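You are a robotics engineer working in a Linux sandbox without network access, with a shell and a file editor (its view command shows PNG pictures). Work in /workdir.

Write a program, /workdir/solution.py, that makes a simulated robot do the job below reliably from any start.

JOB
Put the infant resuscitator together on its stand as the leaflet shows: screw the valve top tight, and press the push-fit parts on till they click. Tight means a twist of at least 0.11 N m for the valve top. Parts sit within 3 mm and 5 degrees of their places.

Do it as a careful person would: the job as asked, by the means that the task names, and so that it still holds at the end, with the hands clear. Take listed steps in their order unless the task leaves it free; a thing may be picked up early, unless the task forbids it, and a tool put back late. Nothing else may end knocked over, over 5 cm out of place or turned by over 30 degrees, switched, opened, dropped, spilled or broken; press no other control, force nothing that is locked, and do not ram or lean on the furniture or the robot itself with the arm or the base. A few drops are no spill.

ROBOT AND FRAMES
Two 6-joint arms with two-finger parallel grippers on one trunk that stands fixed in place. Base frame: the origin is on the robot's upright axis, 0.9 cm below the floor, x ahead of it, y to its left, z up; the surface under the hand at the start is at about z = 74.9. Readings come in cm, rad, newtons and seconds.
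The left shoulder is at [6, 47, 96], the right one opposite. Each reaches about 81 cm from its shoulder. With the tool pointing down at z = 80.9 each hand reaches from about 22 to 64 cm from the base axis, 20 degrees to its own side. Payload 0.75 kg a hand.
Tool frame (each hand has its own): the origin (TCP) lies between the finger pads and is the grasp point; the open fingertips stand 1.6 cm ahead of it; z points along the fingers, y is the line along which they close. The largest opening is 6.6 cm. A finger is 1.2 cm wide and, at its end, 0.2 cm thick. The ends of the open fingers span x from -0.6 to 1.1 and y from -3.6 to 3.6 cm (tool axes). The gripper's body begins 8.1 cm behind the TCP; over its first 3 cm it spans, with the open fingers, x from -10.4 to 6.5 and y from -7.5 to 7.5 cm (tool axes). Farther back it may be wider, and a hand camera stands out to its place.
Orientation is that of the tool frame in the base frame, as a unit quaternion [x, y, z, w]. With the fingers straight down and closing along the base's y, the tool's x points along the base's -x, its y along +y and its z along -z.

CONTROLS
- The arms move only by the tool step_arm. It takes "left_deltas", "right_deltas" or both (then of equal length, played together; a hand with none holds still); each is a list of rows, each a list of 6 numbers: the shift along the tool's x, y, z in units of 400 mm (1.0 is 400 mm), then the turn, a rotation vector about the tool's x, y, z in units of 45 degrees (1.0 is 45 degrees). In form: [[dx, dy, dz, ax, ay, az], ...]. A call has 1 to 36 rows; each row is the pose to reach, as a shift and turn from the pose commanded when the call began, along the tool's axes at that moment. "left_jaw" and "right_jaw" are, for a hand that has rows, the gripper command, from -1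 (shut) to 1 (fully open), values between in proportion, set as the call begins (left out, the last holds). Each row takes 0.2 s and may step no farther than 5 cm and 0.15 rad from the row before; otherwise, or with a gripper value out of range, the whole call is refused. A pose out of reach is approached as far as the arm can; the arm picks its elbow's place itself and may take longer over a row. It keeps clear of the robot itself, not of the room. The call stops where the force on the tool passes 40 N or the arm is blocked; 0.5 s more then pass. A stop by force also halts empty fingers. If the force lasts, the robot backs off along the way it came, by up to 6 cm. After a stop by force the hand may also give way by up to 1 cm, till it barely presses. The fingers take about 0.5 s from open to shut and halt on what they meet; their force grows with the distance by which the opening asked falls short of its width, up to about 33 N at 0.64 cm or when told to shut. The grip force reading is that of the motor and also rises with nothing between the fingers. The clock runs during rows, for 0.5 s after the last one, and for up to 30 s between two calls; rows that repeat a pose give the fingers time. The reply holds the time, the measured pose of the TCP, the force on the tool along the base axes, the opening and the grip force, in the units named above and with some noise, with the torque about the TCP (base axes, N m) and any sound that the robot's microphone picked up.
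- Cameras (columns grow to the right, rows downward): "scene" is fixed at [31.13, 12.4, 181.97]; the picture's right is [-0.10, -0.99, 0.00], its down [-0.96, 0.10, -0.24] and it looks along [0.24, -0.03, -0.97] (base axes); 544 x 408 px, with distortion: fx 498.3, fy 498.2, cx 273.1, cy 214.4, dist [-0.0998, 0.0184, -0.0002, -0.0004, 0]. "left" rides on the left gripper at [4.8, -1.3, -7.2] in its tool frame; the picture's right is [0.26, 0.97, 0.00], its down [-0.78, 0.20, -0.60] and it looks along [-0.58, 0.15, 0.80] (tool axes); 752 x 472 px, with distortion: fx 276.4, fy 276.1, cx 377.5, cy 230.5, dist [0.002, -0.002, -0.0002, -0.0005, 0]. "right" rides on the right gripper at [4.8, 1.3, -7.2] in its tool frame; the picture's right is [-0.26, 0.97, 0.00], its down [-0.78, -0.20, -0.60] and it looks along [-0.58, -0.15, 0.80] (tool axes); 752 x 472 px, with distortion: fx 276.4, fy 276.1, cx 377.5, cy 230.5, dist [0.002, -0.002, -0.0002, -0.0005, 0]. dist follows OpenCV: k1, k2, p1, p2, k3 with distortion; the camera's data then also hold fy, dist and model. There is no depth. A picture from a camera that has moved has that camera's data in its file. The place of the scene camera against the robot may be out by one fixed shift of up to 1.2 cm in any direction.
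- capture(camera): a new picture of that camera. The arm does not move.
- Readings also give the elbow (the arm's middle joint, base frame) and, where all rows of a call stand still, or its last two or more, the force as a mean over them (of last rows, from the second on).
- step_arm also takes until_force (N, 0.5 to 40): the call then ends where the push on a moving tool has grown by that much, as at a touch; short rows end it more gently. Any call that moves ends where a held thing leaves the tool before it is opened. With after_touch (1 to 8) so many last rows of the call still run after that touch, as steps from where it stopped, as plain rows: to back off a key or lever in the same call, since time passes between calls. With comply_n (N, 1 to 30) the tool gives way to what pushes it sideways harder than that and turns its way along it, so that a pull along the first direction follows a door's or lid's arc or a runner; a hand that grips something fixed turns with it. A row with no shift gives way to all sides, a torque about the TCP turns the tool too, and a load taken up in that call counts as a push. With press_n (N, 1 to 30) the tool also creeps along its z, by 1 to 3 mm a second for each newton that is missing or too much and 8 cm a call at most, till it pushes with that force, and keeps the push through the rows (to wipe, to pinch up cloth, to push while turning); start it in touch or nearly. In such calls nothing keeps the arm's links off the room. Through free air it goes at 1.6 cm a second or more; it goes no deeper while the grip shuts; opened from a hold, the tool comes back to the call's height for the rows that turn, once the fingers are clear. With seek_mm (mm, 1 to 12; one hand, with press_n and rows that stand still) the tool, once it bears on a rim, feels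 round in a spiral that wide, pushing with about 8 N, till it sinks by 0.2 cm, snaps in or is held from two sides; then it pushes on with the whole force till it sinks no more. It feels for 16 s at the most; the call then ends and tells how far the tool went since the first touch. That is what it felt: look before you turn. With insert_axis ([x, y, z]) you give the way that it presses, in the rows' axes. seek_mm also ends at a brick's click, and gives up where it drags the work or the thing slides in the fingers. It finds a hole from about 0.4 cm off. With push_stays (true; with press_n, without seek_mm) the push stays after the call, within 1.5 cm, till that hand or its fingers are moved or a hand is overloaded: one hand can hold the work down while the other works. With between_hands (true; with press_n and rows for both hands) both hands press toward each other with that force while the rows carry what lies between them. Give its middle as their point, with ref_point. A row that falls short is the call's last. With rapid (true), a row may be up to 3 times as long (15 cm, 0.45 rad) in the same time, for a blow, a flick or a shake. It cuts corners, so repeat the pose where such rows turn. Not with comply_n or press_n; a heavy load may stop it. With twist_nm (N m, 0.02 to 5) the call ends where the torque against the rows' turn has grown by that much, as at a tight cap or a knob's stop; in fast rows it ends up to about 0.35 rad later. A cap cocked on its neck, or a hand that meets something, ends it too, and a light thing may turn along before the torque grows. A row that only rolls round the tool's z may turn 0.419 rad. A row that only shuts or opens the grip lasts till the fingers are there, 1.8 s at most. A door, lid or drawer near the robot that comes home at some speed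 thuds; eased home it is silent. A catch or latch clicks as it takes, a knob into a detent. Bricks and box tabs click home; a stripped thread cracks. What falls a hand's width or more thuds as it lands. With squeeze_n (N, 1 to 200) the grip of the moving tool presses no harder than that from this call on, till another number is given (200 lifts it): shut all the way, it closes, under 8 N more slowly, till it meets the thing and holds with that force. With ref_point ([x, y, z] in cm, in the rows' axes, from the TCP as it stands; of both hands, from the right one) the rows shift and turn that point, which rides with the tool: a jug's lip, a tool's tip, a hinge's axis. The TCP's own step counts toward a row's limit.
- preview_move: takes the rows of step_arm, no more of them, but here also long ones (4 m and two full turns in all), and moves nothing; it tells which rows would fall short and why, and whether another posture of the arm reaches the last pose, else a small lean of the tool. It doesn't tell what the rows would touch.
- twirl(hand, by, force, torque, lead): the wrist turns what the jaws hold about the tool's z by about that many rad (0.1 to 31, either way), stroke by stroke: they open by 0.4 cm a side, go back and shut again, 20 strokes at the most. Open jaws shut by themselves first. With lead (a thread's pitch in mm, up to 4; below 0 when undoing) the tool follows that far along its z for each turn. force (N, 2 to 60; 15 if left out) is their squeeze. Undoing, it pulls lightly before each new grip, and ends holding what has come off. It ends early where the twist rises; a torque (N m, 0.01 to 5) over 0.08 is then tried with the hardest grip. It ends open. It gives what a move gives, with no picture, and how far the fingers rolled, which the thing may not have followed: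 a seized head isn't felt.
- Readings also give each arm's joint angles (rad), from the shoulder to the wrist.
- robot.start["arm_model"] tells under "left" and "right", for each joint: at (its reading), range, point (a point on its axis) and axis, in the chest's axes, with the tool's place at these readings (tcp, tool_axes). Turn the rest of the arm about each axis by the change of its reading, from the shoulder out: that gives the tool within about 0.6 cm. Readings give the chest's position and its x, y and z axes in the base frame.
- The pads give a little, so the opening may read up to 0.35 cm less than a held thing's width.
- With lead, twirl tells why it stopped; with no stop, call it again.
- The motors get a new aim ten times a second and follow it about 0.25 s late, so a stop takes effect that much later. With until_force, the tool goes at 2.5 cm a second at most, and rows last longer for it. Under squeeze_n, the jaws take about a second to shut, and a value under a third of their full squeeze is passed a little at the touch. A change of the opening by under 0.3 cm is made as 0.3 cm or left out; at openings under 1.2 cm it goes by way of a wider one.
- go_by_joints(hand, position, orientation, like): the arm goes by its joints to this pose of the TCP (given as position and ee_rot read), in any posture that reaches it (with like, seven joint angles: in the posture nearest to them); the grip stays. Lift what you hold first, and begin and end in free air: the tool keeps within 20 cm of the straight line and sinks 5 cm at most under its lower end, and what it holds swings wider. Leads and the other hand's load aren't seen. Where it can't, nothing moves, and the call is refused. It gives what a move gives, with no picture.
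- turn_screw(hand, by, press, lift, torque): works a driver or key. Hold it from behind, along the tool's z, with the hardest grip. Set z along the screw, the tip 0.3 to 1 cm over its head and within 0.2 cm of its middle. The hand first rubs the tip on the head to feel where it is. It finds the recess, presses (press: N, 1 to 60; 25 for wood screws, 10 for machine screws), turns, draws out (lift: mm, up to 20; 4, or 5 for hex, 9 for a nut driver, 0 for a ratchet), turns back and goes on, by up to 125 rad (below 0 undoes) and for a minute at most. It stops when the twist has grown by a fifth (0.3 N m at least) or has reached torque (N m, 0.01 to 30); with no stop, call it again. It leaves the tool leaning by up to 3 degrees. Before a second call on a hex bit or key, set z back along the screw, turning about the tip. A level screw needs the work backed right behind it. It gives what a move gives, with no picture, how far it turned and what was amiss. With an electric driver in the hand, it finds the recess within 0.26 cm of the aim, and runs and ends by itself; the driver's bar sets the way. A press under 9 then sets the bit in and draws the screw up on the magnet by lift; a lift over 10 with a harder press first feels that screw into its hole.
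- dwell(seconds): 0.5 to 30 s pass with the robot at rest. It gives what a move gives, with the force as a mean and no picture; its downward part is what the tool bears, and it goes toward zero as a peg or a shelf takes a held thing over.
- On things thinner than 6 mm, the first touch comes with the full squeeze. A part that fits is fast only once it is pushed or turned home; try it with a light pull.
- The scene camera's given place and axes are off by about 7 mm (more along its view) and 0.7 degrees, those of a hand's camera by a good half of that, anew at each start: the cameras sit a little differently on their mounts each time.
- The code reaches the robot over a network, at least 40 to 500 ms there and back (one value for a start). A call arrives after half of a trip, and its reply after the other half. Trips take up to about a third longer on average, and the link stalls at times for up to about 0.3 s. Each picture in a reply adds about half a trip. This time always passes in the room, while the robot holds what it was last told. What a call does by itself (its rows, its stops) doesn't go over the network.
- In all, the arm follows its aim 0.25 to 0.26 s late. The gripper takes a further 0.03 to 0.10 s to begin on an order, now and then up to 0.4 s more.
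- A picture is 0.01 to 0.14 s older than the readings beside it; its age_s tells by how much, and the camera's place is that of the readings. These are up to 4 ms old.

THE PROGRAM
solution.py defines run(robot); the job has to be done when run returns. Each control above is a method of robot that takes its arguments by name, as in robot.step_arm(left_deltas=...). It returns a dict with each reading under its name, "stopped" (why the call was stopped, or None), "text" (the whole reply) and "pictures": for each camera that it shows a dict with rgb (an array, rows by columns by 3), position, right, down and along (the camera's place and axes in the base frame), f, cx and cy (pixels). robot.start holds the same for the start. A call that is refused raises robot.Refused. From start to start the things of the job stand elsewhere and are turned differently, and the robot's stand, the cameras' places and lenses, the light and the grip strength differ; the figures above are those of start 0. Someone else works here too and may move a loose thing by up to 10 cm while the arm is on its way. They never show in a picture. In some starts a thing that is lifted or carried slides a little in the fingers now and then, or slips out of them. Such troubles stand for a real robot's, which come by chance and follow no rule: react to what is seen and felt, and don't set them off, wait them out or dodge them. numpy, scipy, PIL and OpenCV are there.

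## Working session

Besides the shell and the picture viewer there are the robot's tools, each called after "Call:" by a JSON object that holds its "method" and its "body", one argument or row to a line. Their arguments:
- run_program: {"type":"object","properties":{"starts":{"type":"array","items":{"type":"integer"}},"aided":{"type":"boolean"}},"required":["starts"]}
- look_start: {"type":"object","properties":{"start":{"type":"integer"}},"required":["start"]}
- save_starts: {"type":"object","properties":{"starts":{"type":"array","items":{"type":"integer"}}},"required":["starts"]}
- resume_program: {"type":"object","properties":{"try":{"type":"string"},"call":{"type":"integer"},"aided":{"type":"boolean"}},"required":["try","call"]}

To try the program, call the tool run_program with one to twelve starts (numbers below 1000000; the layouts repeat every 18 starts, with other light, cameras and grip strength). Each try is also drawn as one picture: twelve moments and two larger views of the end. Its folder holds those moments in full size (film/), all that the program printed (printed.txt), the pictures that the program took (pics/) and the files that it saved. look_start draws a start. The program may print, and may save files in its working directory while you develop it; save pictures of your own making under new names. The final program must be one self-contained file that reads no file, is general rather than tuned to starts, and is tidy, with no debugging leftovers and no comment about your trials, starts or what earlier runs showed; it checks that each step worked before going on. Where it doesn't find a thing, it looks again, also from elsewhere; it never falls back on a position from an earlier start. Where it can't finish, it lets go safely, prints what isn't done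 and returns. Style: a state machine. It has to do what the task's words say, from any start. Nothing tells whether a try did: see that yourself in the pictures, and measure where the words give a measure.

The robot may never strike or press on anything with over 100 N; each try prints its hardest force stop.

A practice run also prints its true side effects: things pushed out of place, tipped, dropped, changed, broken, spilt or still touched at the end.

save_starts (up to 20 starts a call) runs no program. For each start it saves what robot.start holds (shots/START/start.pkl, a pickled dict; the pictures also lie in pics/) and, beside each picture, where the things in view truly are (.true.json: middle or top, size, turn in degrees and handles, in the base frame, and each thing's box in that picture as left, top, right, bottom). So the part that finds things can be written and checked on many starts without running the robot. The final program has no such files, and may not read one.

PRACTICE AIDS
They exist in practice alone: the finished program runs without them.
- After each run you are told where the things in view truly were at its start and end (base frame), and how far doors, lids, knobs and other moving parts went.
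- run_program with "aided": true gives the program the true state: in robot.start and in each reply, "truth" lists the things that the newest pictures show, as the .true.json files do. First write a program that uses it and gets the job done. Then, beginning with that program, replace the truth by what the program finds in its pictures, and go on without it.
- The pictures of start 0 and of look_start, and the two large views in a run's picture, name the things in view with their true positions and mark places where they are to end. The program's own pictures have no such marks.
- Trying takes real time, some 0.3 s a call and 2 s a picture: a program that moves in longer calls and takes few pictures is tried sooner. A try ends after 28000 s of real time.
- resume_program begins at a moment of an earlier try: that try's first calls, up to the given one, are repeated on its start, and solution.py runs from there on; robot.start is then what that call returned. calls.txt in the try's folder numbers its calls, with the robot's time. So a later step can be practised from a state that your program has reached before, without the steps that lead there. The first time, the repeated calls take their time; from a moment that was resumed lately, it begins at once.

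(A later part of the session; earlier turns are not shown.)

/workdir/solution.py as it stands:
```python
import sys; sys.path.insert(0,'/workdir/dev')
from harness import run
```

```bash
cd /workdir; cat src/b_parts.py src/c_arm.py
```

```text
# ---------------------------------------------------------------------------------------------
# The things of the job
# ---------------------------------------------------------------------------------------------

LYING = spin(Y, np.pi / 2)
DOWN = spin(Y, np.pi)                           # the tool pointing down, closing along y
TIP = np.array([0.26, 0.0, 1.6])                # midway between the fingertips, in the tool frame


def pointing(yaw, tilt):
    """The tool pointing down, then swung forward by tilt toward the bearing yaw."""
    return spin(Z, yaw) @ spin(Y, -np.asarray(tilt)) @ DOWN


@dataclass(eq=False)
class Grip:
    """How a part is held: across its axis, at a height above its foot where it is so wide."""
    height: float
    width: float
    opening: float
    soft: bool = False          # whether the fingers squash it to an oval
    bite: float = 0.0           # how far the fingertips reach past that place
    off: float = 0.0            # how far beside the axis, where a wall is pinched
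    endwise: bool = False       # whether the jaws close along the axis instead

    def pose(self, yaw, tilt):
        """The tool's pose in the part's frame."""
        if self.endwise:
            return spin(Z, yaw) @ shift(z=self.height) @ LYING @ spin(Z, np.copysign(np.pi / 2, tilt)) @ shift(*self.bite * UP - TIP)
        corner = 0.0 if self.bite else 0.5 * np.abs(np.sin(tilt))
        ahead = 0.4 * self.off * np.sin(tilt)
        return (spin(Z, yaw) @ shift(ahead, -self.off, self.height + corner) @ pointing(0, tilt)
                @ shift(*self.bite * UP - TIP))


@dataclass(eq=False)
class Kind:
    """A thing's shape, upright with its foot at the origin, and for a part how it is mounted."""
    name: str
    solids: list
    colour: list = None         # the ranges that its tint lies in
    grip: Grip = None
    fit: str = ""               # "push", "lay" or "screw"
    on: "Kind" = None           # what it is mounted on
    seat: np.ndarray = None     # its pose on that
    entry: float = 0.0          # the heights above the seat where the two begin to overlap,
    narrows: float = 0.0        # where they begin to fit closely
    drop: float = 0.0           # and down to which the fingers bring it
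    ledge: tuple = None         # radius and height of a face that the fingertips can press on
    faces: int = 1              # 2 if it lies on its side as readily as it stands
    spares: tuple = ()          # other grips, for awkward places

    def __post_init__(self):
        self.skins = [solid.skin(np.clip(solid.size / 8, 0.4, 2.0)) for solid in self.solids]
        self.skin = np.vstack(self.skins)
        self.centre = self.solids[0].centre
        self.size = norm(self.skin - self.centre, axis=1).max()
        self.round = len(self.solids) == 1
        self.rise = self.entry + 1.5 - self.drop
        self.rough = 0.3 if self.size > 12 else 0.015        # how far the shape may be off

    def squashed(self, across, width):
        squash = np.eye(4)
        squash[:3, :3] -= np.clip(1 - width / self.grip.width, 0, 0.6) * np.outer(across, across)
        return Kind(self.name, [Lathe(self.solids[0].a, squash)], self.colour)

    def rests(self):
        """For each face that it can lie on, the foot first: its poses on the ground, turned all round."""
        planes, downs = ConvexHull(self.skin - self.skin.mean(0)).equations, [-UP]
        for *down, depth in planes[(-planes[:, 3]).argsort()] if self.fit else []:
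            stable = (planes @ np.r_[-depth * np.array(down), 1]).max() < 1e-3
            down = np.array([np.hypot(*down[:2]), 0, down[2]] if self.round else down)
            if stable and (downs @ down).max() < 0.95:
                downs.append(down)
        rests = []
        for x, y, z in downs:
            pose = spin(Y, np.arccos(np.clip(-z, -1, 1))) @ spin(Z, -np.arctan2(y, x))
            pose = shift(*-put(pose, self.centre)[:2], max(-put(pose, self.skin)[:, 2].min(), 0)) @ pose
            turns = 1 if self.round and abs(z) > 0.999 else int(np.clip(8 * self.size, 24, 73))
            rests.append(spin(Z, np.arange(turns) * 2 * np.pi / turns) @ pose)
        return rests


STAND = Kind("stand", [
    Lathe([(1.47, 1.16), (1.97, 1.16), (1.97, 3.6), (1.47, 3.6)]),
    block((-7.2, 7.2), (-7.2, 7.2), (0, 1.16))],
    [(-0.25, 0.25), (-0.3, 0.3), (-9, -0.5)],
    Grip(2.3, 0.7, 2.6, off=1.5))
SOCKET = Kind("socket", STAND.solids[:1], STAND.colour)
HOUSING = Kind("intake housing", [
    Lathe([(0, 0), (1.27, 0), (1.27, 2.32), (2.17, 2.32), (2.17, 3.47), (1.57, 3.47), (1.57, 4.41), (0.21, 4.41),
           (0.21, 5.95), (0, 5.95)])],
    [(-0.25, 0.03), (-0.02, 0.2), (-1.7, -0.15)],
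    Grip(2.6, 4.4, 6.4), "lay", STAND, shift(z=1.28), entry=2.35, narrows=2.35, ledge=(1.0, 4.41))
DISC = Kind("intake disc", [
    Lathe([(0.24, 0), (1.4, 0), (1.4, 0.16), (0.6, 0.16), (0.6, 1.15), (0.24, 1.15)])],
    [(-0.1, 0.33), (-9, -0.22), (-1.5, 9)],
    Grip(0.4, 1.18, 3.6, soft=True), "lay", HOUSING, shift(z=4.5), entry=1.5, narrows=1.5, ledge=(1.05, 0.16))
BAG = Kind("bag", [
    Lathe([(0, 5), (1.79, 5), (1.79, 0), (2.0, 0), (2.0, 1.39), (2.56, 2.3), (2.92, 3.3), (3.09, 4.4), (3.08, 8.1),
           (3.02, 9.2), (2.78, 10.2), (1.96, 11.34), (1.96, 11.72), (1.57, 11.72), (1.57, 12.82), (0, 12.82)])],
    [(-0.25, -0.06), (-0.02, 0.16), (-0.9, 9)],
    Grip(6.5, 6.02, 6.6, soft=True, bite=1.0), "push", HOUSING, shift(z=3.52), entry=2.5, narrows=1.0,
    ledge=(1.35, 12.82), faces=2, spares=tuple(Grip(height, 6.02, 6.6, soft=True, bite=0.6) for height in (4.3, 6.5, 8.7)))
BODY = Kind("valve body", [
    Lathe([(0, 0), (2.0, 0), (2.0, 2.91), (1.76, 2.91), (1.76, 3.88), (1.53, 3.88), (1.53, 3.44), (0, 3.44)]),
    Lathe([(0, 1.51), (1.0, 1.51), (1.0, 2.6), (0.7, 2.6), (0.7, 3.41), (0, 3.41)], shift(x=5.0)),
    block((1.8, 5.0), (-0.55, 0.55), (1.44, 2.34))],
    [(-9, -0.22), (0.22, 9), (-1.3, 0.1)],
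    Grip(1.6, 4.0, 6.2), "push", BAG, shift(z=11.75), entry=1.2, narrows=1.2, ledge=(0.7, 3.44))
LIP = Kind("lip valve", [
    Lathe([(0, 0), (1.4, 0), (1.4, 0.19), (0.75, 0.19), (0.75, 1.61), (0.2, 2.45), (0, 2.45)])],
    [(0.15, 9), (-9, 0.1), (-1.4, 9)],
    Grip(0.75, 1.47, 3.8, soft=True), "lay", BODY, shift(z=3.46), entry=0.5, narrows=0.5)
TOP = Kind("valve top", [
    Lathe([(0.78, 0), (2.22, 0), (2.22, 1.31), (1.04, 1.31), (1.04, 4.94), (0.78, 4.94)])],
    [(-0.12, 0.15), (-0.35, 0.05), (-0.9, 0.1)],
    Grip(0.35, 4.45, 6.4), "screw", BODY, shift(z=2.98), entry=3.0, narrows=1.05, drop=0.5)
RING = Kind("membrane ring", [
    Lathe([(1.17, 0), (1.9, 0), (1.9, 0.1), (1.43, 0.1), (1.43, 1.06), (1.17, 1.06)])],
    [(-9, -0.24), (-9, 0.07), (-1.5, 0)],
    Grip(0.55, 0.4, 1.8, off=1.25), "lay", TOP, shift(z=1.35), entry=3.6, narrows=3.6, drop=3.15, ledge=(1.7, 0.1))
DIVERTER = Kind("exhaust diverter", [
    Lathe([(1.12, 1.4), (2.0, 1.4), (2.0, 0), (2.25, 0), (2.25, 1.6), (1.12, 1.6)]),
    Lathe([(0, 2.1), (0.69, 2.1), (0.69, 3.39), (0, 3.39)], shift(z=0.71) @ LYING)],
    [(-0.15, 0.05), (-0.08, 0.14), (-0.4, 9)],
    Grip(0.4, 4.5, 6.4), "push", TOP, shift(z=1.45), entry=3.6, narrows=2.2, ledge=(1.75, 1.6))
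MASK = Kind("face mask", [
    Lathe([(1.24, 0), (1.51, 0), (1.51, 1.48), (2.43, 2.5), (2.8, 3.23), (2.8, 3.68), (2.55, 4), (2.08, 4),
           (1.77, 3.68), (1.77, 3.2), (1.24, 1.9)])],
    [(-0.42, -0.15), (0.02, 0.22), (-1.1, 9)],
    Grip(2.6, 5.55, 6.6, soft=True), "push", TOP, shift(z=3.1), entry=1.9, narrows=1.8, ledge=(2.3, 4.0))
LIMITER = Kind("pressure limiter", [
    Lathe([(0, 1.2), (0.78, 1.2), (0.78, 0), (1.02, 0), (1.03, 2.34), (0.37, 2.34), (0.37, 2.8), (0, 2.8)])],
    [(0.25, 9), (-0.7, 9), (-1.3, 9)],
    Grip(1.4, 2.05, 3.4, bite=0.4), "push", BODY, shift(5.0, 0, 2.57), entry=0.85, narrows=0.85,
    ledge=(0.75, 2.34), faces=2, spares=(Grip(1.4, 2.8, 4.2, bite=0.55, endwise=True),))
LIMITER_KNOB = Lathe([(0, 2.45), (0.28, 2.45), (0.28, 2.72), (0, 2.72)]).skin(0.08)
END_FOR_END = shift(z=2.34) @ spin(X, np.pi)    # leaves the limiter's barrel where it is
LEAFLET_ORDER = [HOUSING, DISC, BAG, BODY, LIP, TOP, RING, DIVERTER, MASK, LIMITER]

MAT = 0.8                       # the height of a tray's floor
TRAY = Kind("tray", [block((-11.6, 11.6), (-10.6, 10.6), (0, MAT))]
            + [block((11.6 * s, 12 * s), (-10.3, 10.3), (0, 1.4)) for s in (-1, 1)]
            + [block((-11.3, 11.3), (10.6 * s, 11 * s), (0, 1.4)) for s in (-1, 1)],
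            [(-0.55, -0.18), (0.13, 0.35), (-0.6, 9)])
LEAFLET = Kind("leaflet", [Hull([(x, y, z) for x, z in ((-9.65, 0), (4.2, 26.5), (9.65, 0)) for y in (-21, 21)])])
LEAFLET_RULES = (0, 0.335, 0.625, 0.915, 1)     # how far up its face the edges and printed lines run


# ---------------------------------------------------------------------------------------------
# The arms
# ---------------------------------------------------------------------------------------------

OPEN = 6.6
STIFFNESS = np.array([80, 280, 250, 90, 140, 12]) * 100.0        # of the joints, N cm a rad
FRICTION = np.array([2, 12.5, 7, 3.5, 3, 1.5]) / 1000           # by how much a moving joint trails its aim
LEVERS = np.array([55, 50, 35, 15, 22, 8])                       # about how far each joint swings the gripper, cm a rad
# Cuts through a finger: z, least x, most x, inner y, outer y at the least x and at the most x.
FINGER = [(1.6, -0.224, 0.746, 0.0, 0.165, 0.165), (-2.5, -1.683, 1.562, 0.398, 1.6, 1.979),
          (-3.6, -2.1, 2.0, 0.5, 2.0, 2.9), (-4.8, -2.5, 2.2, 0.6, 2.4, 3.1), (-6.5, -2.6, 2.0, 0.8, 2.6, 2.6),
          (-9.0, -2.6, 2.2, 0.8, 3.0, 3.0)]


def finger_piece(cuts, gap, side, margin=0.0):
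    corners = [(x, side * (y + gap / 2), z) for z, x0, x1, inner, outer0, outer1 in cuts
               for x, y in ((x0, inner), (x1, inner), (x0, outer0), (x1, outer1))]
    return Hull(corners, margin)


class Trouble(Exception):
    """A step did not work."""


class Hopeless(Trouble):
    """Trying again would not help."""


class Arm:
    """One arm: its geometry, its last readings and its motion.

    Joint angles are those of the right arm; the left one's are mirrored to match.  The motors are
    aimed past the wanted angles by the lag that friction and weight were last seen to cause.
    """

    def __init__(self, link, side):
        self.link, self.side = link, side
        self.mirror = np.array([-1, 1, 1, -1, 1, -1]) if side == "left" else np.ones(6)
        model = link.reply["arm_model"][side]
        shoulder, elbow, wrist = np.array(model["point"])[[1, 3, 5]]
        self.shoulder = shoulder + link.reply["chest position"]
        self.upper, self.fore, self.hand = norm(elbow - shoulder), norm(wrist - elbow), norm(model["tcp"] - wrist)
        self.q = self.canonical(model["at"])
        self.crook = wrap(np.arctan2((elbow - shoulder) @ spin(Z, self.q[0])[:3, 0], (elbow - shoulder)[2]) - self.q[1])
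        self.low, self.high = np.delete(model["range"], 2, 0).T + [[0.07], [-0.07]]
        self.low[2] = self.crook + 0.22
        self.aim, self.way = self.q.copy(), np.zeros(6)
        self.trim, self.friction, self.urge = np.zeros(6), FRICTION.copy(), np.zeros(6)
        self.gap, self.grip_force = link.reply[side + "_finger_gap"], 0.0

    def canonical(self, angles):
        return np.delete(angles, 2) * self.mirror

    def read(self, reply):
        """Takes in a reply; the position is given more finely than the angles and refines them."""
        q = self.canonical(reply[self.side + "_joint angles"])
        rates = self.rates(q)[:3]
        miss = reply[self.side + "_position"] - self.fk(q)[:3, 3]
        q += (rates.T @ np.linalg.solve(rates @ rates.T + 400 * np.eye(3), miss)).clip(-6e-4, 6e-4)
        self.q, self.way = q, (self.way + (q - self.q) / 0.002).clip(-1, 1)
        self.gap, self.grip_force = reply[self.side + "_finger_gap"], reply[self.side + "_grasp_force"]

    def links(self, q):
        """The frame after each joint, and the tool's."""
        q = np.moveaxis(q, -1, 0)
        return list(itertools.accumulate([
            shift(*self.shoulder) @ spin(Z, q[0]),
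            spin(Y, q[1] + self.crook),
            shift(z=self.upper) @ spin(Y, q[2] - self.crook - np.pi / 2),
            shift(x=self.fore) @ spin(X, q[3]),
            spin(Y, q[4]),
            spin(X, q[5]),
            shift(x=self.hand) @ LYING], np.matmul))

    def fk(self, q):
        return self.links(q)[-1]

    def rates(self, q, point=None):
        """How each joint shifts a point that rides with the tool (else the TCP), and turns the tool."""
        links = np.array(self.links(q))
        axes = links[np.arange(6), :3, [Z, Y, Y, X, Y, X]]
        point = links[-1, :3, 3] if point is None else point
        return np.hstack([np.cross(axes, point - links[:6, :3, 3]), axes]).T

    def ik(self, pose, like):
        """Joint angles for tool poses, with the wrist flipped the way that is nearer to like."""
        x, y, z = np.moveaxis(pose[..., :3, 3] - self.hand * pose[..., :3, 2] - self.shoulder, -1, 0)
        span = x * x + y * y + z * z
        bend = np.arccos(((span - self.upper ** 2 - self.fore ** 2) / (2 * self.upper * self.fore)).clip(-1, 1))
        rise = np.arctan2(self.fore * np.sin(bend), self.upper + self.fore * np.cos(bend))
        waist, upper = np.arctan2(y, x), np.arctan2(np.hypot(x, y), z) - rise
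        w = spin(Y, np.pi / 2 - upper - bend) @ spin(Z, -waist) @ pose @ LYING.T
        q = np.stack([waist, upper - self.crook, bend + self.crook, np.arctan2(w[..., 1, 0], -w[..., 2, 0]),
                      np.arccos(w[..., 0, 0].clip(-1, 1)), np.arctan2(w[..., 0, 1], w[..., 0, 2])], -1)
        flipped = wrap(q * [1, 1, 1, 1, -1, 1] + np.pi * np.array([0, 0, 0, 1, 0, 1]))
        return np.where(norm(flipped - like, axis=-1, keepdims=True) < norm(q - like, axis=-1, keepdims=True),
                        flipped, q)

    def anchor(self):
        """Makes the pose that rows count from a known one, by going to where the tool is."""
        self.aim, self.trim, self.urge = self.q.copy(), np.zeros(6), np.zeros(6)
        aim = self.q + self.sag(self.q)
        pose = self.fk(aim)
        self.link.call("go_by_joints", hand=self.side, position=pose[:3, 3].tolist(),
                       orientation=Rotation.from_matrix(pose[:3, :3]).as_quat().tolist(),
                       like=np.insert(aim * self.mirror, 2, 0).tolist())
        self.aim = aim

    def drive(self, aims, jaw=None, **options):
        """Aims the motors at each of these joint angles in turn; returns why it was stopped, if it was."""
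        if jaw is not None:
            options[self.side + "_jaw"] = float(np.clip(2 * jaw / OPEN - 1, -1, 1))
        steps = []
        for a, b in zip([self.aim, *aims], aims):
            step = between(self.fk(a), self.fk(b))
            steps += list(np.linspace(a, b, int(max(norm(step[:3]) / 4.8, norm(step[3:]) / 0.144)) + 2)[1:])
        for part in np.array_split(np.array(steps), (len(steps) + 35) // 36):
            start = self.fk(self.aim)
            rows = [(between(start, pose) / np.repeat([40, np.pi / 4], 3)).tolist() for pose in self.fk(part)]
            reply = self.link.call("step_arm", **{self.side + "_deltas": rows}, **options)
            stopped = reply["stopped"] or ("out of reach" if "out of reach" in reply["text"] else None)
            if stopped:
                self.anchor()
                return stopped
            self.aim = part[-1].copy()
        return None

    def glide(self, aim, rows=3):
        return self.drive(np.linspace(self.aim, aim, rows + 1)[1:])

    def sag(self, q):
        """By how much the motors must be aimed off to stand at q, friction aside."""
        forearm = np.sin(q[1] + q[2])
        return self.trim - np.array([0, 0.0115 * np.sin(q[1] + self.crook) + 0.011 * forearm, 0.011 * forearm, 0, 0.001, 0])

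    def follow(self, path, pace=1.0, free=True, **options):
        """Moves along a path of joint angles, easing in and out; in free air the miss trims the aim."""
        path = np.vstack([self.q, path])
        steps = np.abs(np.diff(path, axis=0))
        rows = np.maximum(steps @ LEVERS / 4.2, steps.sum(1) / 0.135) / pace
        count = int(1.25 * rows.sum()) + 2
        speed = np.minimum(np.minimum(np.arange(count) + 1, count - np.arange(count)), max(0.2 * count, 1))
        along = np.cumsum(speed) / speed.sum() * rows.sum()
        aims, last, keen = [], self.q, np.full(6, 0.5)
        for q in np.stack([np.interp(along, np.r_[0, rows.cumsum()], joint) for joint in path.T], 1):
            moving = np.abs(q - last) > 0.25 * FRICTION
            self.urge = np.where(moving, np.sign(q - last), self.urge)
            last, keen = np.where(moving, q, last), np.maximum(keen, moving)
            aims.append(q + self.sag(q) + keen * self.urge * self.friction)
        stopped = self.drive(aims + aims[-1:], **options)
        if stopped:
            raise Trouble(f"the {self.side} arm was stopped: {stopped}")
        if free:
            if np.abs(path[-1] - self.q).max() > 0.05:
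                raise Trouble(f"something is in the {self.side} arm's way")
            miss = (path[-1] - self.q).clip(-0.01, 0.01)
            self.trim = (self.trim + 0.3 * miss).clip(-0.025, 0.025)
            self.friction += 0.15 * miss * self.urge * (np.abs(path[-1] - path[-2]) > 0.008)
            self.friction = self.friction.clip(0.4 * FRICTION, 1.8 * FRICTION)

    def set_jaw(self, opening, squeeze=200.0):
        stopped = self.drive([self.aim] * (5 if squeeze >= 30 else 12), jaw=opening, squeeze_n=squeeze)
        if stopped:
            self.drive([self.aim] * 8, jaw=opening, squeeze_n=squeeze)

    def shut(self, squeeze=200.0):
        """Touches gently before it grips."""
        self.set_jaw(0, 6)
        self.set_jaw(0, squeeze)


class Link:
    """The calls to the robot; keeps both arms' readings up to date and counts the clicks that are heard."""

    def __init__(self, robot):
        self.robot, self.reply, self.clicks = robot, robot.start, 0
        self.arms = [Arm(self, "left"), Arm(self, "right")]

    def call(self, name, **arguments):
        try:
            self.reply = getattr(self.robot, name)(**arguments)
        except self.robot.Refused as refusal:
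            raise Trouble(f"{name} was refused: {refusal}") from refusal
        self.listen(self.reply)
        for arm in self.arms:
            arm.read(self.reply)
        return self.reply

    def picture(self, camera):
        reply = self.robot.capture(camera=camera)
        self.listen(reply)
        return reply["pictures"][camera]

    def listen(self, reply):
        """A push fit snaps as it goes home, and pops if it comes loose again."""
        heard = str(reply.get("heard", ""))
        self.clicks += heard.count("snap") - heard.count("pop")
```

```bash
cd /workdir; cat dev/yaw.py; cat lg; ls runs | tail -30; for r in 46 48 49 53 55 58; do echo == $r; ./lg 029_start$r 'CHECK (valve body|exhaust)|askew' 250; done
```

```text
from seen import *
run,a,b=sys.argv[1],int(sys.argv[2]),int(sys.argv[3])
S={int(l.split()[0]):l.split()[2] for l in open(f'/workdir/runs/{run}/log.txt') if ' STATE ' in l};last=None
for n,name,kw,o in each(f'/workdir/runs/{run}/log.pkl'):
    if a<=n<=b:
        if n in S:print('\n',n,S[n],end=': ')
        t=lib.truth(o);v=[(t[k]['yaw'],t[k]['tilt']) if k in t else None for k in sys.argv[4:]]
        if t and v!=last:print(v,end=' ');last=v
#!/bin/bash
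# lg run [pattern]
grep -E "${2:-dbg|!!|STATE|jaw|Error|Trouble|File}" /workdir/runs/$1*/log.txt | cut -c1-${3:-200}
024_start29
025_start30
025_start31
025_start32
025_start33
025_start34
025_start35
026_start36
026_start37
026_start38
026_start39
026_start40
026_start41
026_start42
026_start43
026_start44
027_start38
028_start38
029_start45
029_start46
029_start47
029_start48
029_start49
029_start50
029_start51
029_start52
029_start53
029_start55
029_start58
029_start60
== 46
321    dbg CHECK valve body True True [ 0.    0.04 -0.03] 0.81 -0.97 valve body [35.6, 2.2, 93.4] yaw -160 tilt 0
650    dbg CHECK exhaust diverter True False [-0.01 -0.04  0.13] 0.2 0.19 exhaust diverter [37.9, 3.2, 96.7] yaw -153 tilt 0
671    dbg CHECK exhaust diverter True True [-0.02 -0.05  0.13] 0.1 0.51 exhaust diverter [38.0, 3.2, 96.6] yaw -153 tilt 0
798    dbg askew -2.29 valve body [35.6, 2.3, 93.4] yaw -162 tilt 0 stand [37.5, 3.0, 76.5] yaw 21 tilt 0
== 48
435    dbg CHECK valve body True True [-0.01 -0.06 -0.04] 0.47 -0.06 valve body [37.4, 3.9, 91.7] yaw -162 tilt 0
900    dbg CHECK exhaust diverter True True [-0.01 -0.01 -0.03] 0.68 -0.03 exhaust diverter [39.9, 4.9, 95.0] yaw -158 tilt 0
1015    dbg askew -2.19 valve body [37.4, 4.1, 91.7] yaw -164 tilt 0 stand [39.3, 4.6, 74.9] yaw 18 tilt 0
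== 49
404    dbg CHECK valve body True True [ 0.02  0.01 -0.08] 0.32 -0.04 valve body [44.1, -9.9, 91.8] yaw -140 tilt 0
736    dbg CHECK exhaust diverter True False [-0.   -0.03  0.12] 0.7 1.63 exhaust diverter [46.0, -8.2, 95.2] yaw -132 tilt 0
755    dbg CHECK exhaust diverter True True [-0.01 -0.02  0.11] 0.49 2.37 exhaust diverter [46.0, -8.2, 95.1] yaw -132 tilt 0
872    dbg askew 3.78 valve body [44.2, -10.0, 91.8] yaw -136 tilt 0 stand [45.7, -8.6, 75.0] yaw -50 tilt 0
885    dbg askew 0.21 valve body [44.2, -10.0, 91.8] yaw -139 tilt 0 stand [45.7, -8.6, 75.0] yaw -50 tilt 0
== 53
355    dbg CHECK valve body True True [-0.08 -0.02 -0.02] 0.91 0.78 valve body [37.5, -3.7, 91.8] yaw -173 tilt 0
694    dbg CHECK exhaust diverter True True [ 0.03 -0.   -0.  ] 0.29 -0.32 exhaust diverter [40.1, -3.3, 95.1] yaw -171 tilt 0
815    dbg askew -1.05 valve body [37.4, -3.6, 91.8] yaw -176 tilt 0 stand [39.5, -3.5, 75.0] yaw -84 tilt 0
== 55
373    dbg CHECK valve body True False [0.08 0.05 0.06] 1.1 -0.57 valve body [34.2, -12.0, 92.8] yaw -92 tilt 0
391    dbg CHECK valve body True True [0.08 0.07 0.03] 1.49 -0.75 valve body [34.2, -12.0, 92.7] yaw -93 tilt 0
741    dbg CHECK exhaust diverter True False [-0.03 -0.01  0.13] 0.92 -6.89 exhaust diverter [34.3, -9.4, 96.1] yaw -101 tilt 0
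757    dbg CHECK exhaust diverter True True [-0.04  0.    0.1 ] 0.45 -6.46 exhaust diverter [34.4, -9.3, 96.0] yaw -101 tilt 0
872    dbg askew -4.76 valve body [34.1, -11.9, 92.7] yaw -97 tilt 0 stand [34.3, -9.9, 75.9] yaw 178 tilt 0
884    dbg askew 0.2 valve body [34.3, -11.9, 92.7] yaw -91 tilt 0 stand [34.3, -9.9, 75.9] yaw 178 tilt 0
== 58
343    dbg CHECK valve body True True [ 0.03  0.03 -0.03] 0.05 0.15 valve body [38.0, -4.4, 92.2] yaw -157 tilt 0
797    dbg CHECK exhaust diverter True True [0.   0.02 0.02] 0.55 -0.45 exhaust diverter [40.3, -3.4, 95.5] yaw -159 tilt 0
942    dbg askew -4.5 valve body [37.9, -4.2, 92.2] yaw -163 tilt 0 stand [39.8, -3.6, 75.4] yaw -68 tilt 0
958    dbg askew -2.03 valve body [37.9, -4.3, 92.2] yaw -160 tilt 0 stand [39.8, -3.6, 75.4] yaw -68 tilt 0
```

```bash
cd /workdir; cat dev/harness.py; cat dev/cfg.py; cat build.py; cat dev/ed.py
```

```text
"""dev wrapper: records calls, checkpoints states, logs errors against truth. Config in /workdir/dev/cfg.py"""
import main, lib, pickle, os, time, glob, traceback, importlib
from main import *
np.set_printoptions(precision=2,suppress=True,linewidth=220)
NAMES={'stand':'resuscitator stand','bag':'resuscitator bag','leaflet':'resuscitator leaflet'}
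KINDS={k.name:k for k in vars(main).values() if isinstance(k,Kind)}
Kind.__reduce__=lambda s:(kind_named,(s.name,))
def kind_named(n): return KINDS[n]
Link.__getstate__=lambda s:{k:(v if k!='reply' else {a:b for a,b in v.items() if a!='pictures'}) for k,v in s.__dict__.items() if k!='robot'}
class G: truth={};f=None;rec=None;pic=0;t0=0;job=None;k=0
def log(*a): print(G.rec.n-1,*a,file=G.f,flush=True)
main.print=lambda *a:(log('PRINT',*a),print(*a))
main.dbg=lambda *a:log('   dbg',*[np.round(x,2) if isinstance(x,float) else x for x in a])
main.truth=lambda k:(lambda t:t and '%s %s yaw %d tilt %d'%(k.name,t['centre'],t['yaw'],t['tilt']))(tr(k))
def tcentre(kind,t): return np.array([{'valve body':2,'exhaust diverter':.55}.get(kind.name,0),0,t['size'][2]/2])
def tr(kind): return G.truth.get(NAMES.get(kind.name,kind.name))
def truepose(kind,t):
    R=spin(Z,np.radians(t['yaw'])+{'exhaust diverter':np.pi,'leaflet':np.pi/2}.get(kind.name,0))@spin(Y,np.radians(t['tilt']))
    return shift(*t['centre'])@R@shift(*-tcentre(kind,t))
def overlay(pic,kind,pose,screens,text,size=240):
    o=Outline(pic,kind,pose,screens,3.);cc=put(pose,kind.centre);c=pic.pixels(cc);h=max(kind.size*pic.f/max(cc[2],3)*1.15,16)
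    im,M=lib.crop((255*(pic.rgb/255)**.75).astype(np.uint8),c,h,size)
    for p,w in zip(o.pixels@M[:,:2].T+M[:,2],o.weights): cv2.circle(im,tuple(int(v) for v in np.rint(p*8)),6,(255,0,255) if w>.3 else (255,255,0),-1,cv2.LINE_AA,3)
    if pic.camera.parent: im=im[::-1,::-1].copy()
    im[:14]//=3;cv2.putText(im,text,(2,11),0,.4,(255,255,255),1,cv2.LINE_AA);return im
_pic=Link.picture
def picture(self,camera):
    o=self.robot.capture(camera=camera);self.listen(o)
    if o.get('heard'):log('  !! heard in capture',o['heard'])
    for n,t in lib.truth(o).items():
        old=G.truth.get(n);j=G.job;k=KINDS.get({v:k for k,v in NAMES.items()}.get(n,n));T=j and j.things.get(k)
        if old and norm(np.subtract(t['centre'],old['centre']))>1 and not (T and k is j.kind and T.parent is not j.world.table): log('  !! MOVED',n,old['centre'],t['centre'],t.get('tilt'))
    G.truth.update(lib.truth(o));o['pictures'][camera].update(cam=camera,n=G.rec.n-1);return o['pictures'][camera]
Link.picture=picture
_measure=World.measure
_track=main.track
def track(*a,**k): G.last=a[:5];return _track(*a,**k)
main.track=track
def measure(self,pic,thing,*a,**k):
    c0=thing.centre;fit=_measure(self,pic,thing,*a,**k);t=tr(thing.kind);P=thing.pose
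    if fit.share>0.02:
        _,shape,exp,doubt,scr=G.last
        pickle.dump(dict(n=pic.data['n'],cam=pic.data['cam'],white=pic.white,kind=thing.kind.name,squash=None if shape is thing.kind else shape.solids[0].place,exp=exp,doubt=doubt,scr=[(next((k.name for k in KINDS.values() if k.solids is s),s),e) for s,e in scr],pose=fit.pose,q=fit.quality,share=fit.share,err=t and put(P,tcentre(thing.kind,t))-t['centre'],state=G.state,held=thing.parent in self.hands,loose=thing.parent is self.table),G.seen);G.seen.flush()
        log('   see',pic.data['cam'],thing.kind.name,'q %.2f sh %.2f d %.0f'%(fit.quality,fit.share,norm(fit.pose[:3,3])),'moved',thing.centre-c0,*(('err',put(P,tcentre(thing.kind,t))-t['centre'],'tilt %.1f/%d'%(np.degrees(lean(P)),t['tilt'])) if t else ('tilt %.1f'%np.degrees(lean(P)),)))
        G.k+=1;cv2.imwrite('fits/%04d_%04d.jpg'%(G.rec.n-1,G.k),overlay(pic,thing.kind,fit.pose,self.screens(pic,thing),'%d %s %s %.2f'%(G.rec.n-1,pic.data['cam'][0],thing.kind.name,fit.quality))[...,::-1])
    return fit
World.measure=measure
_call=Link.call
def call(self,name,**kw):
    o=_call(self,name,**kw)
    x=[l for l in o['text'].split('\n') if not l.startswith(('left_','right_','chest','time','right joints','left joints','stops so'))]
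    if x:log('  !!',x)
    return o
Link.call=call
_jaw=Arm.set_jaw
def set_jaw(self,*a,**k):
    _jaw(self,*a,**k);log('   jaw',self.side,a,'gap',self.gap,'force',self.grip_force)
Arm.set_jaw=set_jaw
_follow=Arm.follow
def follow(self,path,pace=1.,free=True,**k):
    q=self.q.copy();_follow(self,path,pace,free,**k)
    if free: print(self.side=='left' and 1 or 0,*q,*path[-1],*self.aim,*self.q,*self.urge,file=open('moves.txt','a'))
Arm.follow=follow
_line=Hand.line
def line(self,pose,*a,**k):
    r=_line(self,pose,*a,**k);log('   line',self.side,'miss',put(self.pose,TIP)-put(pose,TIP),'q',self.q,'dq',np.round(1000*(self.q-self.arm.ik(pose,self.q)),1),'lean %.0f'%np.degrees(np.pi-lean(pose)));return r
Hand.line=line
_step=Job.step
def step(self,state):
    n=G.rec.n-1;G.state=name=state.__name__
    log('STATE',name,self.kind.name if self.to_do else '','t %.0f cpu %.0f'%(self.link.reply['time_s'],time.process_time()-G.t0))
    pickle.dump((self,name,G.truth),open('ck/%04d_%s.pkl'%(n,name),'wb'))
    if G.cfg.stop(self,name): return None
    return _step(self,state)
Job.step=step
_note=World.note
def note(self,kind,pose,spread):
    new=kind not in self.things;T=_note(self,kind,pose,spread);t=tr(kind)
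    if new: log('   found',kind.name,T.centre,'tilt %.0f'%np.degrees(lean(pose)),*(('true',t['centre'],t['tilt']) if t else ()))
    return T
World.note=note
def run(robot,resume=None,rec=None):
    import cfg;G.cfg=cfg;G.t0=time.process_time()
    for d in('fits','ck'):os.makedirs(d,exist_ok=True)
    G.f=open('log.txt','w');G.seen=open('seen.pkl','wb');G.rec=robot=rec or lib.Rec(robot)
    try:
        if resume or robot.start['time_s']>0:
            r,n,*nm=resume or cfg.RESUME
            job,name,G.truth=pickle.load(open(sorted(glob.glob(f'/workdir/runs/{r}*/ck/{n:04d}_{nm[0] if nm else ""}*.pkl'),key=os.path.getmtime)[0],'rb'));job.link.robot=robot;robot.n=n+1;G.job=job
            job.run(getattr(job,getattr(cfg,'STATE',None) or name))
        else:
            G.truth=lib.truth(robot.start);G.job=job=Job(robot);job.run(job.survey)
    except Exception:
        log(traceback.format_exc());print(traceback.format_exc()[-150:])
    log('END cpu %.0f'%(time.process_time()-G.t0))
from harness import *
RESUME=None
def stop(job,name): return name=='recover' and job.tries['recover',len(job.to_do)]>3
import glob,sys
src=''.join(open(f).read() for f in sorted(glob.glob('/workdir/src/?_*.py')))
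open('/workdir/dev/main.py','w').write(src)
if 'final' in sys.argv: open('/workdir/solution.py','w').write(src)
else: open('/workdir/solution.py','w').write("import sys; sys.path.insert(0,'/workdir/dev')\nfrom harness import run\n")
print(src.count('\n'),'lines')
import re,glob
def sub(old,new,count=1):
    F=[f for f in glob.glob('/workdir/src/?_*.py')+['/workdir/dev/harness.py'] if old in open(f).read()]
    assert len(F)==1,(F,old);s=open(F[0]).read();assert count==0 or s.count(old)==count,(s.count(old),old);open(F[0],'w').write(s.replace(old,new))
def fn(file,name,new):
    "replace a def (with its decorators) in src/<file>_*.py"
    f=glob.glob(f'/workdir/src/{file}_*.py')[0];L=open(f).read().split('\n')
    I=[i for i,l in enumerate(L) if re.match(rf'\s*(def|class) {name}\b',l)];assert len(I)==1,(name,I)
    i=I[0];ind=len(L[i])-len(L[i].lstrip());j=i+1
    while j<len(L) and (not L[j].strip() or len(L[j])-len(L[j].lstrip())>ind):j+=1
    if new.strip():
        while not L[j-1].strip():j-=1
    while L[i-1].strip().startswith('@'):i-=1
    open(f,'w').write('\n'.join(L[:i]+(new.strip('\n').split('\n') if new.strip() else [])+L[j:]))
```

```bash
cd /workdir/dev; for a in "46 610 810" "48 860 1020" "49 700 890" "53 660 820" "55 700 890" "58 760 960"; do set -- $a; echo; echo "=== $1"; python yaw.py 029_start$1 $2 $3 'valve body' 'exhaust diverter' | cut -c1-200; done
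```

```text
=== 46
[(-157.0, 0), (-101.0, 0)] 
 612 carry: [(-157.0, 0), (-127.0, 9)] [(-157.0, 0), (-157.0, 1)] 
 615 align: [(-157.0, 0), (-152.0, 1)] 
 622 insert: [(-157.0, 0), (-153.0, 1)] [(-157.0, 0), (-153.0, 2)] [(-157.0, 0), (-152.0, 1)] [(-157.0, 0), (-153.0, 1)] [(-157.0, 0), (-152.0, 1)] [(-157.0, 0), (-152.0, 0)] 
 639 push: [(-157.0, 0), (-153.0, 1)] 
 645 release: [(-157.0, 1), (-153.0, 0)] [(-157.0, 0), (-153.0, 0)] 
 648 check: 
 650 press_home: [(-157.0, 0), (-153.0, 1)] [(-157.0, 1), (-153.0, 1)] [(-158.0, 0), (-153.0, 1)] [(-158.0, 1), (-153.0, 1)] [(-158.0, 1), (-153.0, 2)] [(-158.0, 1), (-153.0, 1)] [(-158.0, 0), (-153.0
 669 check: 
 671 approach: 
 673 pick: 
 686 carry: 
 689 align: 
 696 insert: 
 721 push: 
 727 release: 
 730 check: 
 732 press_home: [(-158.0, 1), (-153.0, 1)] [(-158.0, 0), (-153.0, 0)] 
 751 check: 
 753 approach: 
 755 pick: 
 764 carry: 
 767 align: 
 774 insert: [(-157.0, 0), (-152.0, 0)] [(-157.0, 1), (-152.0, 1)] [(-158.0, 1), (-153.0, 1)] [(-159.0, 1), (-154.0, 1)] 
 788 push: [(-159.0, 2), (-154.0, 2)] [(-160.0, 3), (-155.0, 3)] 
 792 release: [(-162.0, 0), (-157.0, 0)] 
 795 check: 
 797 square_up: 
 798 finish: 

=== 48
[(-163.0, 0), (-158.0, 1)] 
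 861 insert: [(-163.0, 0), (-158.0, 2)] [(-163.0, 0), (-158.0, 1)] [(-163.0, 0), (-157.0, 1)] [(-163.0, 0), (-158.0, 0)] [(-163.0, 0), (-158.0, 1)] [(-163.0, 0), (-158.0, 0)] 
 889 push: 
 895 release: 
 898 check: 
 900 approach: 
 904 pick: 
 914 carry: 
 917 align: 
 924 insert: 
 945 push: 
 950 release: 
 953 check: 
 955 approach: 
 959 pick: 
 971 carry: 
 974 align: 
 981 insert: [(-163.0, 1), (-158.0, 1)] [(-163.0, 1), (-159.0, 1)] [(-164.0, 1), (-159.0, 1)] 
 1003 push: [(-163.0, 2), (-159.0, 2)] 
 1009 release: [(-164.0, 3), (-159.0, 3)] [(-164.0, 0), (-160.0, 0)] 
 1012 check: 
 1014 square_up: 
 1015 finish: 

=== 49
[(-138.0, 0), (-131.0, 1)] 
 701 insert: [(-138.0, 0), (-131.0, 0)] [(-138.0, 0), (-131.0, 1)] [(-138.0, 0), (-131.0, 0)] [(-138.0, 0), (-131.0, 1)] [(-138.0, 0), (-132.0, 0)] [(-138.0, 0), (-132.0, 1)] [(-138.0, 0), (-132.0, 0)
 724 push: [(-138.0, 1), (-132.0, 0)] [(-137.0, 1), (-132.0, 0)] 
 731 release: [(-137.0, 0), (-132.0, 0)] 
 734 check: 
 736 press_home: [(-137.0, 0), (-132.0, 1)] [(-137.0, 0), (-132.0, 0)] 
 753 check: 
 755 approach: 
 757 pick: 
 771 carry: 
 774 align: 
 781 insert: [(-137.0, 1), (-133.0, 1)] 
 803 push: [(-137.0, 0), (-133.0, 0)] [(-138.0, 0), (-133.0, 0)] 
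 810 release: [(-138.0, 0), (-133.0, 1)] [(-138.0, 1), (-133.0, 1)] [(-138.0, 0), (-133.0, 0)] 
 813 check: 
 815 approach: 
 819 pick: 
 830 carry: 
 834 align: 
 841 insert: [(-137.0, 0), (-133.0, 0)] [(-137.0, 0), (-132.0, 0)] 
 862 push: 
 865 release: [(-136.0, 0), (-131.0, 0)] 
 868 check: 
 870 square_up: [(-139.0, 0), (-134.0, 0)] [(-139.0, 0), (-135.0, 0)] 
 885 finish: 

=== 53
[(-174.0, 0), (-170.0, 1)] [(-174.0, 0), (-170.0, 2)] [(-174.0, 0), (-170.0, 1)] [(-174.0, 0), (-171.0, 0)] [(-174.0, 0), (-171.0, 1)] [(-174.0, 1), (-171.0, 1)] 
 682 push: [(-175.0, 0), (-171.0, 1)] [(-175.0, 0), (-171.0, 0)] 
 689 release: 
 692 check: 
 694 approach: 
 697 pick: 
 712 carry: 
 715 align: 
 722 insert: [(-174.0, 0), (-171.0, 0)] 
 744 push: [(-175.0, 0), (-171.0, 0)] [(-174.0, 0), (-171.0, 0)] 
 750 release: [(-175.0, 0), (-171.0, 0)] 
 753 check: 
 755 approach: 
 758 pick: 
 771 carry: 
 775 align: 
 782 insert: [(-174.0, 0), (-170.0, 0)] [(-173.0, 0), (-169.0, 0)] [(-173.0, 1), (-170.0, 1)] [(-174.0, 1), (-170.0, 1)] [(-174.0, 1), (-171.0, 1)] [(-172.0, 0), (-169.0, 0)] [(-172.0, 2), (-169.0, 2)
 804 push: [(-173.0, 2), (-169.0, 2)] [(-174.0, 3), (-170.0, 3)] [(-174.0, 3), (-171.0, 3)] 
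 808 release: [(-175.0, 4), (-171.0, 4)] [(-175.0, 3), (-172.0, 3)] [(-175.0, 1), (-172.0, 1)] 
 811 check: [(-176.0, 0), (-172.0, 0)] 
 813 square_up: 
 815 finish: 

=== 55

 700 insert: [(-95.0, 0), (-102.0, 3)] [(-95.0, 0), (-102.0, 2)] [(-95.0, 0), (-103.0, 3)] [(-95.0, 0), (-102.0, 3)] [(-95.0, 0), (-102.0, 2)] [(-95.0, 0), (-102.0, 3)] [(-95.0, 0), (-102.0, 2)] [(-95
 730 push: [(-95.0, 0), (-101.0, 1)] 
 736 release: [(-95.0, 0), (-101.0, 0)] 
 739 check: 
 741 press_home: 
 755 check: 
 757 approach: 
 759 pick: 
 769 carry: 
 773 align: 
 780 insert: [(-96.0, 0), (-101.0, 0)] [(-96.0, 1), (-101.0, 1)] [(-96.0, 1), (-102.0, 0)] [(-96.0, 0), (-102.0, 0)] 
 807 push: 
 812 release: [(-96.0, 1), (-102.0, 1)] [(-96.0, 0), (-102.0, 0)] 
 815 check: 
 817 approach: 
 821 pick: 
 831 carry: 
 835 align: 
 842 insert: [(-97.0, 0), (-103.0, 0)] 
 859 push: [(-97.0, 0), (-102.0, 0)] [(-97.0, 1), (-102.0, 1)] [(-96.0, 1), (-102.0, 1)] 
 865 release: [(-97.0, 1), (-102.0, 1)] [(-97.0, 0), (-102.0, 0)] 
 868 check: 
 870 square_up: [(-97.0, 0), (-103.0, 0)] [(-92.0, 0), (-98.0, 0)] [(-91.0, 0), (-97.0, 0)] 
 884 finish: 

=== 58
[(-161.0, 0), (-159.0, 1)] [(-161.0, 0), (-160.0, 0)] [(-161.0, 0), (-160.0, 1)] [(-161.0, 0), (-160.0, 0)] [(-160.0, 0), (-160.0, 1)] 
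 785 push: [(-160.0, 0), (-159.0, 0)] 
 792 release: 
 795 check: 
 797 approach: 
 801 pick: 
 814 carry: 
 817 align: 
 824 insert: 
 848 push: 
 854 release: 
 857 check: 
 859 approach: 
 862 pick: 
 880 put_down: 
 886 approach: 
 888 pick: 
 898 carry: 
 903 align: 
 910 insert: [(-159.0, 0), (-158.0, 0)] [(-160.0, 0), (-159.0, 0)] [(-161.0, 0), (-159.0, 0)] 
 928 push: [(-161.0, 1), (-159.0, 1)] [(-161.0, 2), (-160.0, 2)] [(-162.0, 2), (-160.0, 2)] 
 935 release: [(-162.0, 2), (-161.0, 2)] [(-163.0, 0), (-161.0, 0)] 
 938 check: 
 940 square_up: [(-163.0, 0), (-162.0, 0)] [(-160.0, 0), (-158.0, 0)] 
 958 finish: 
```

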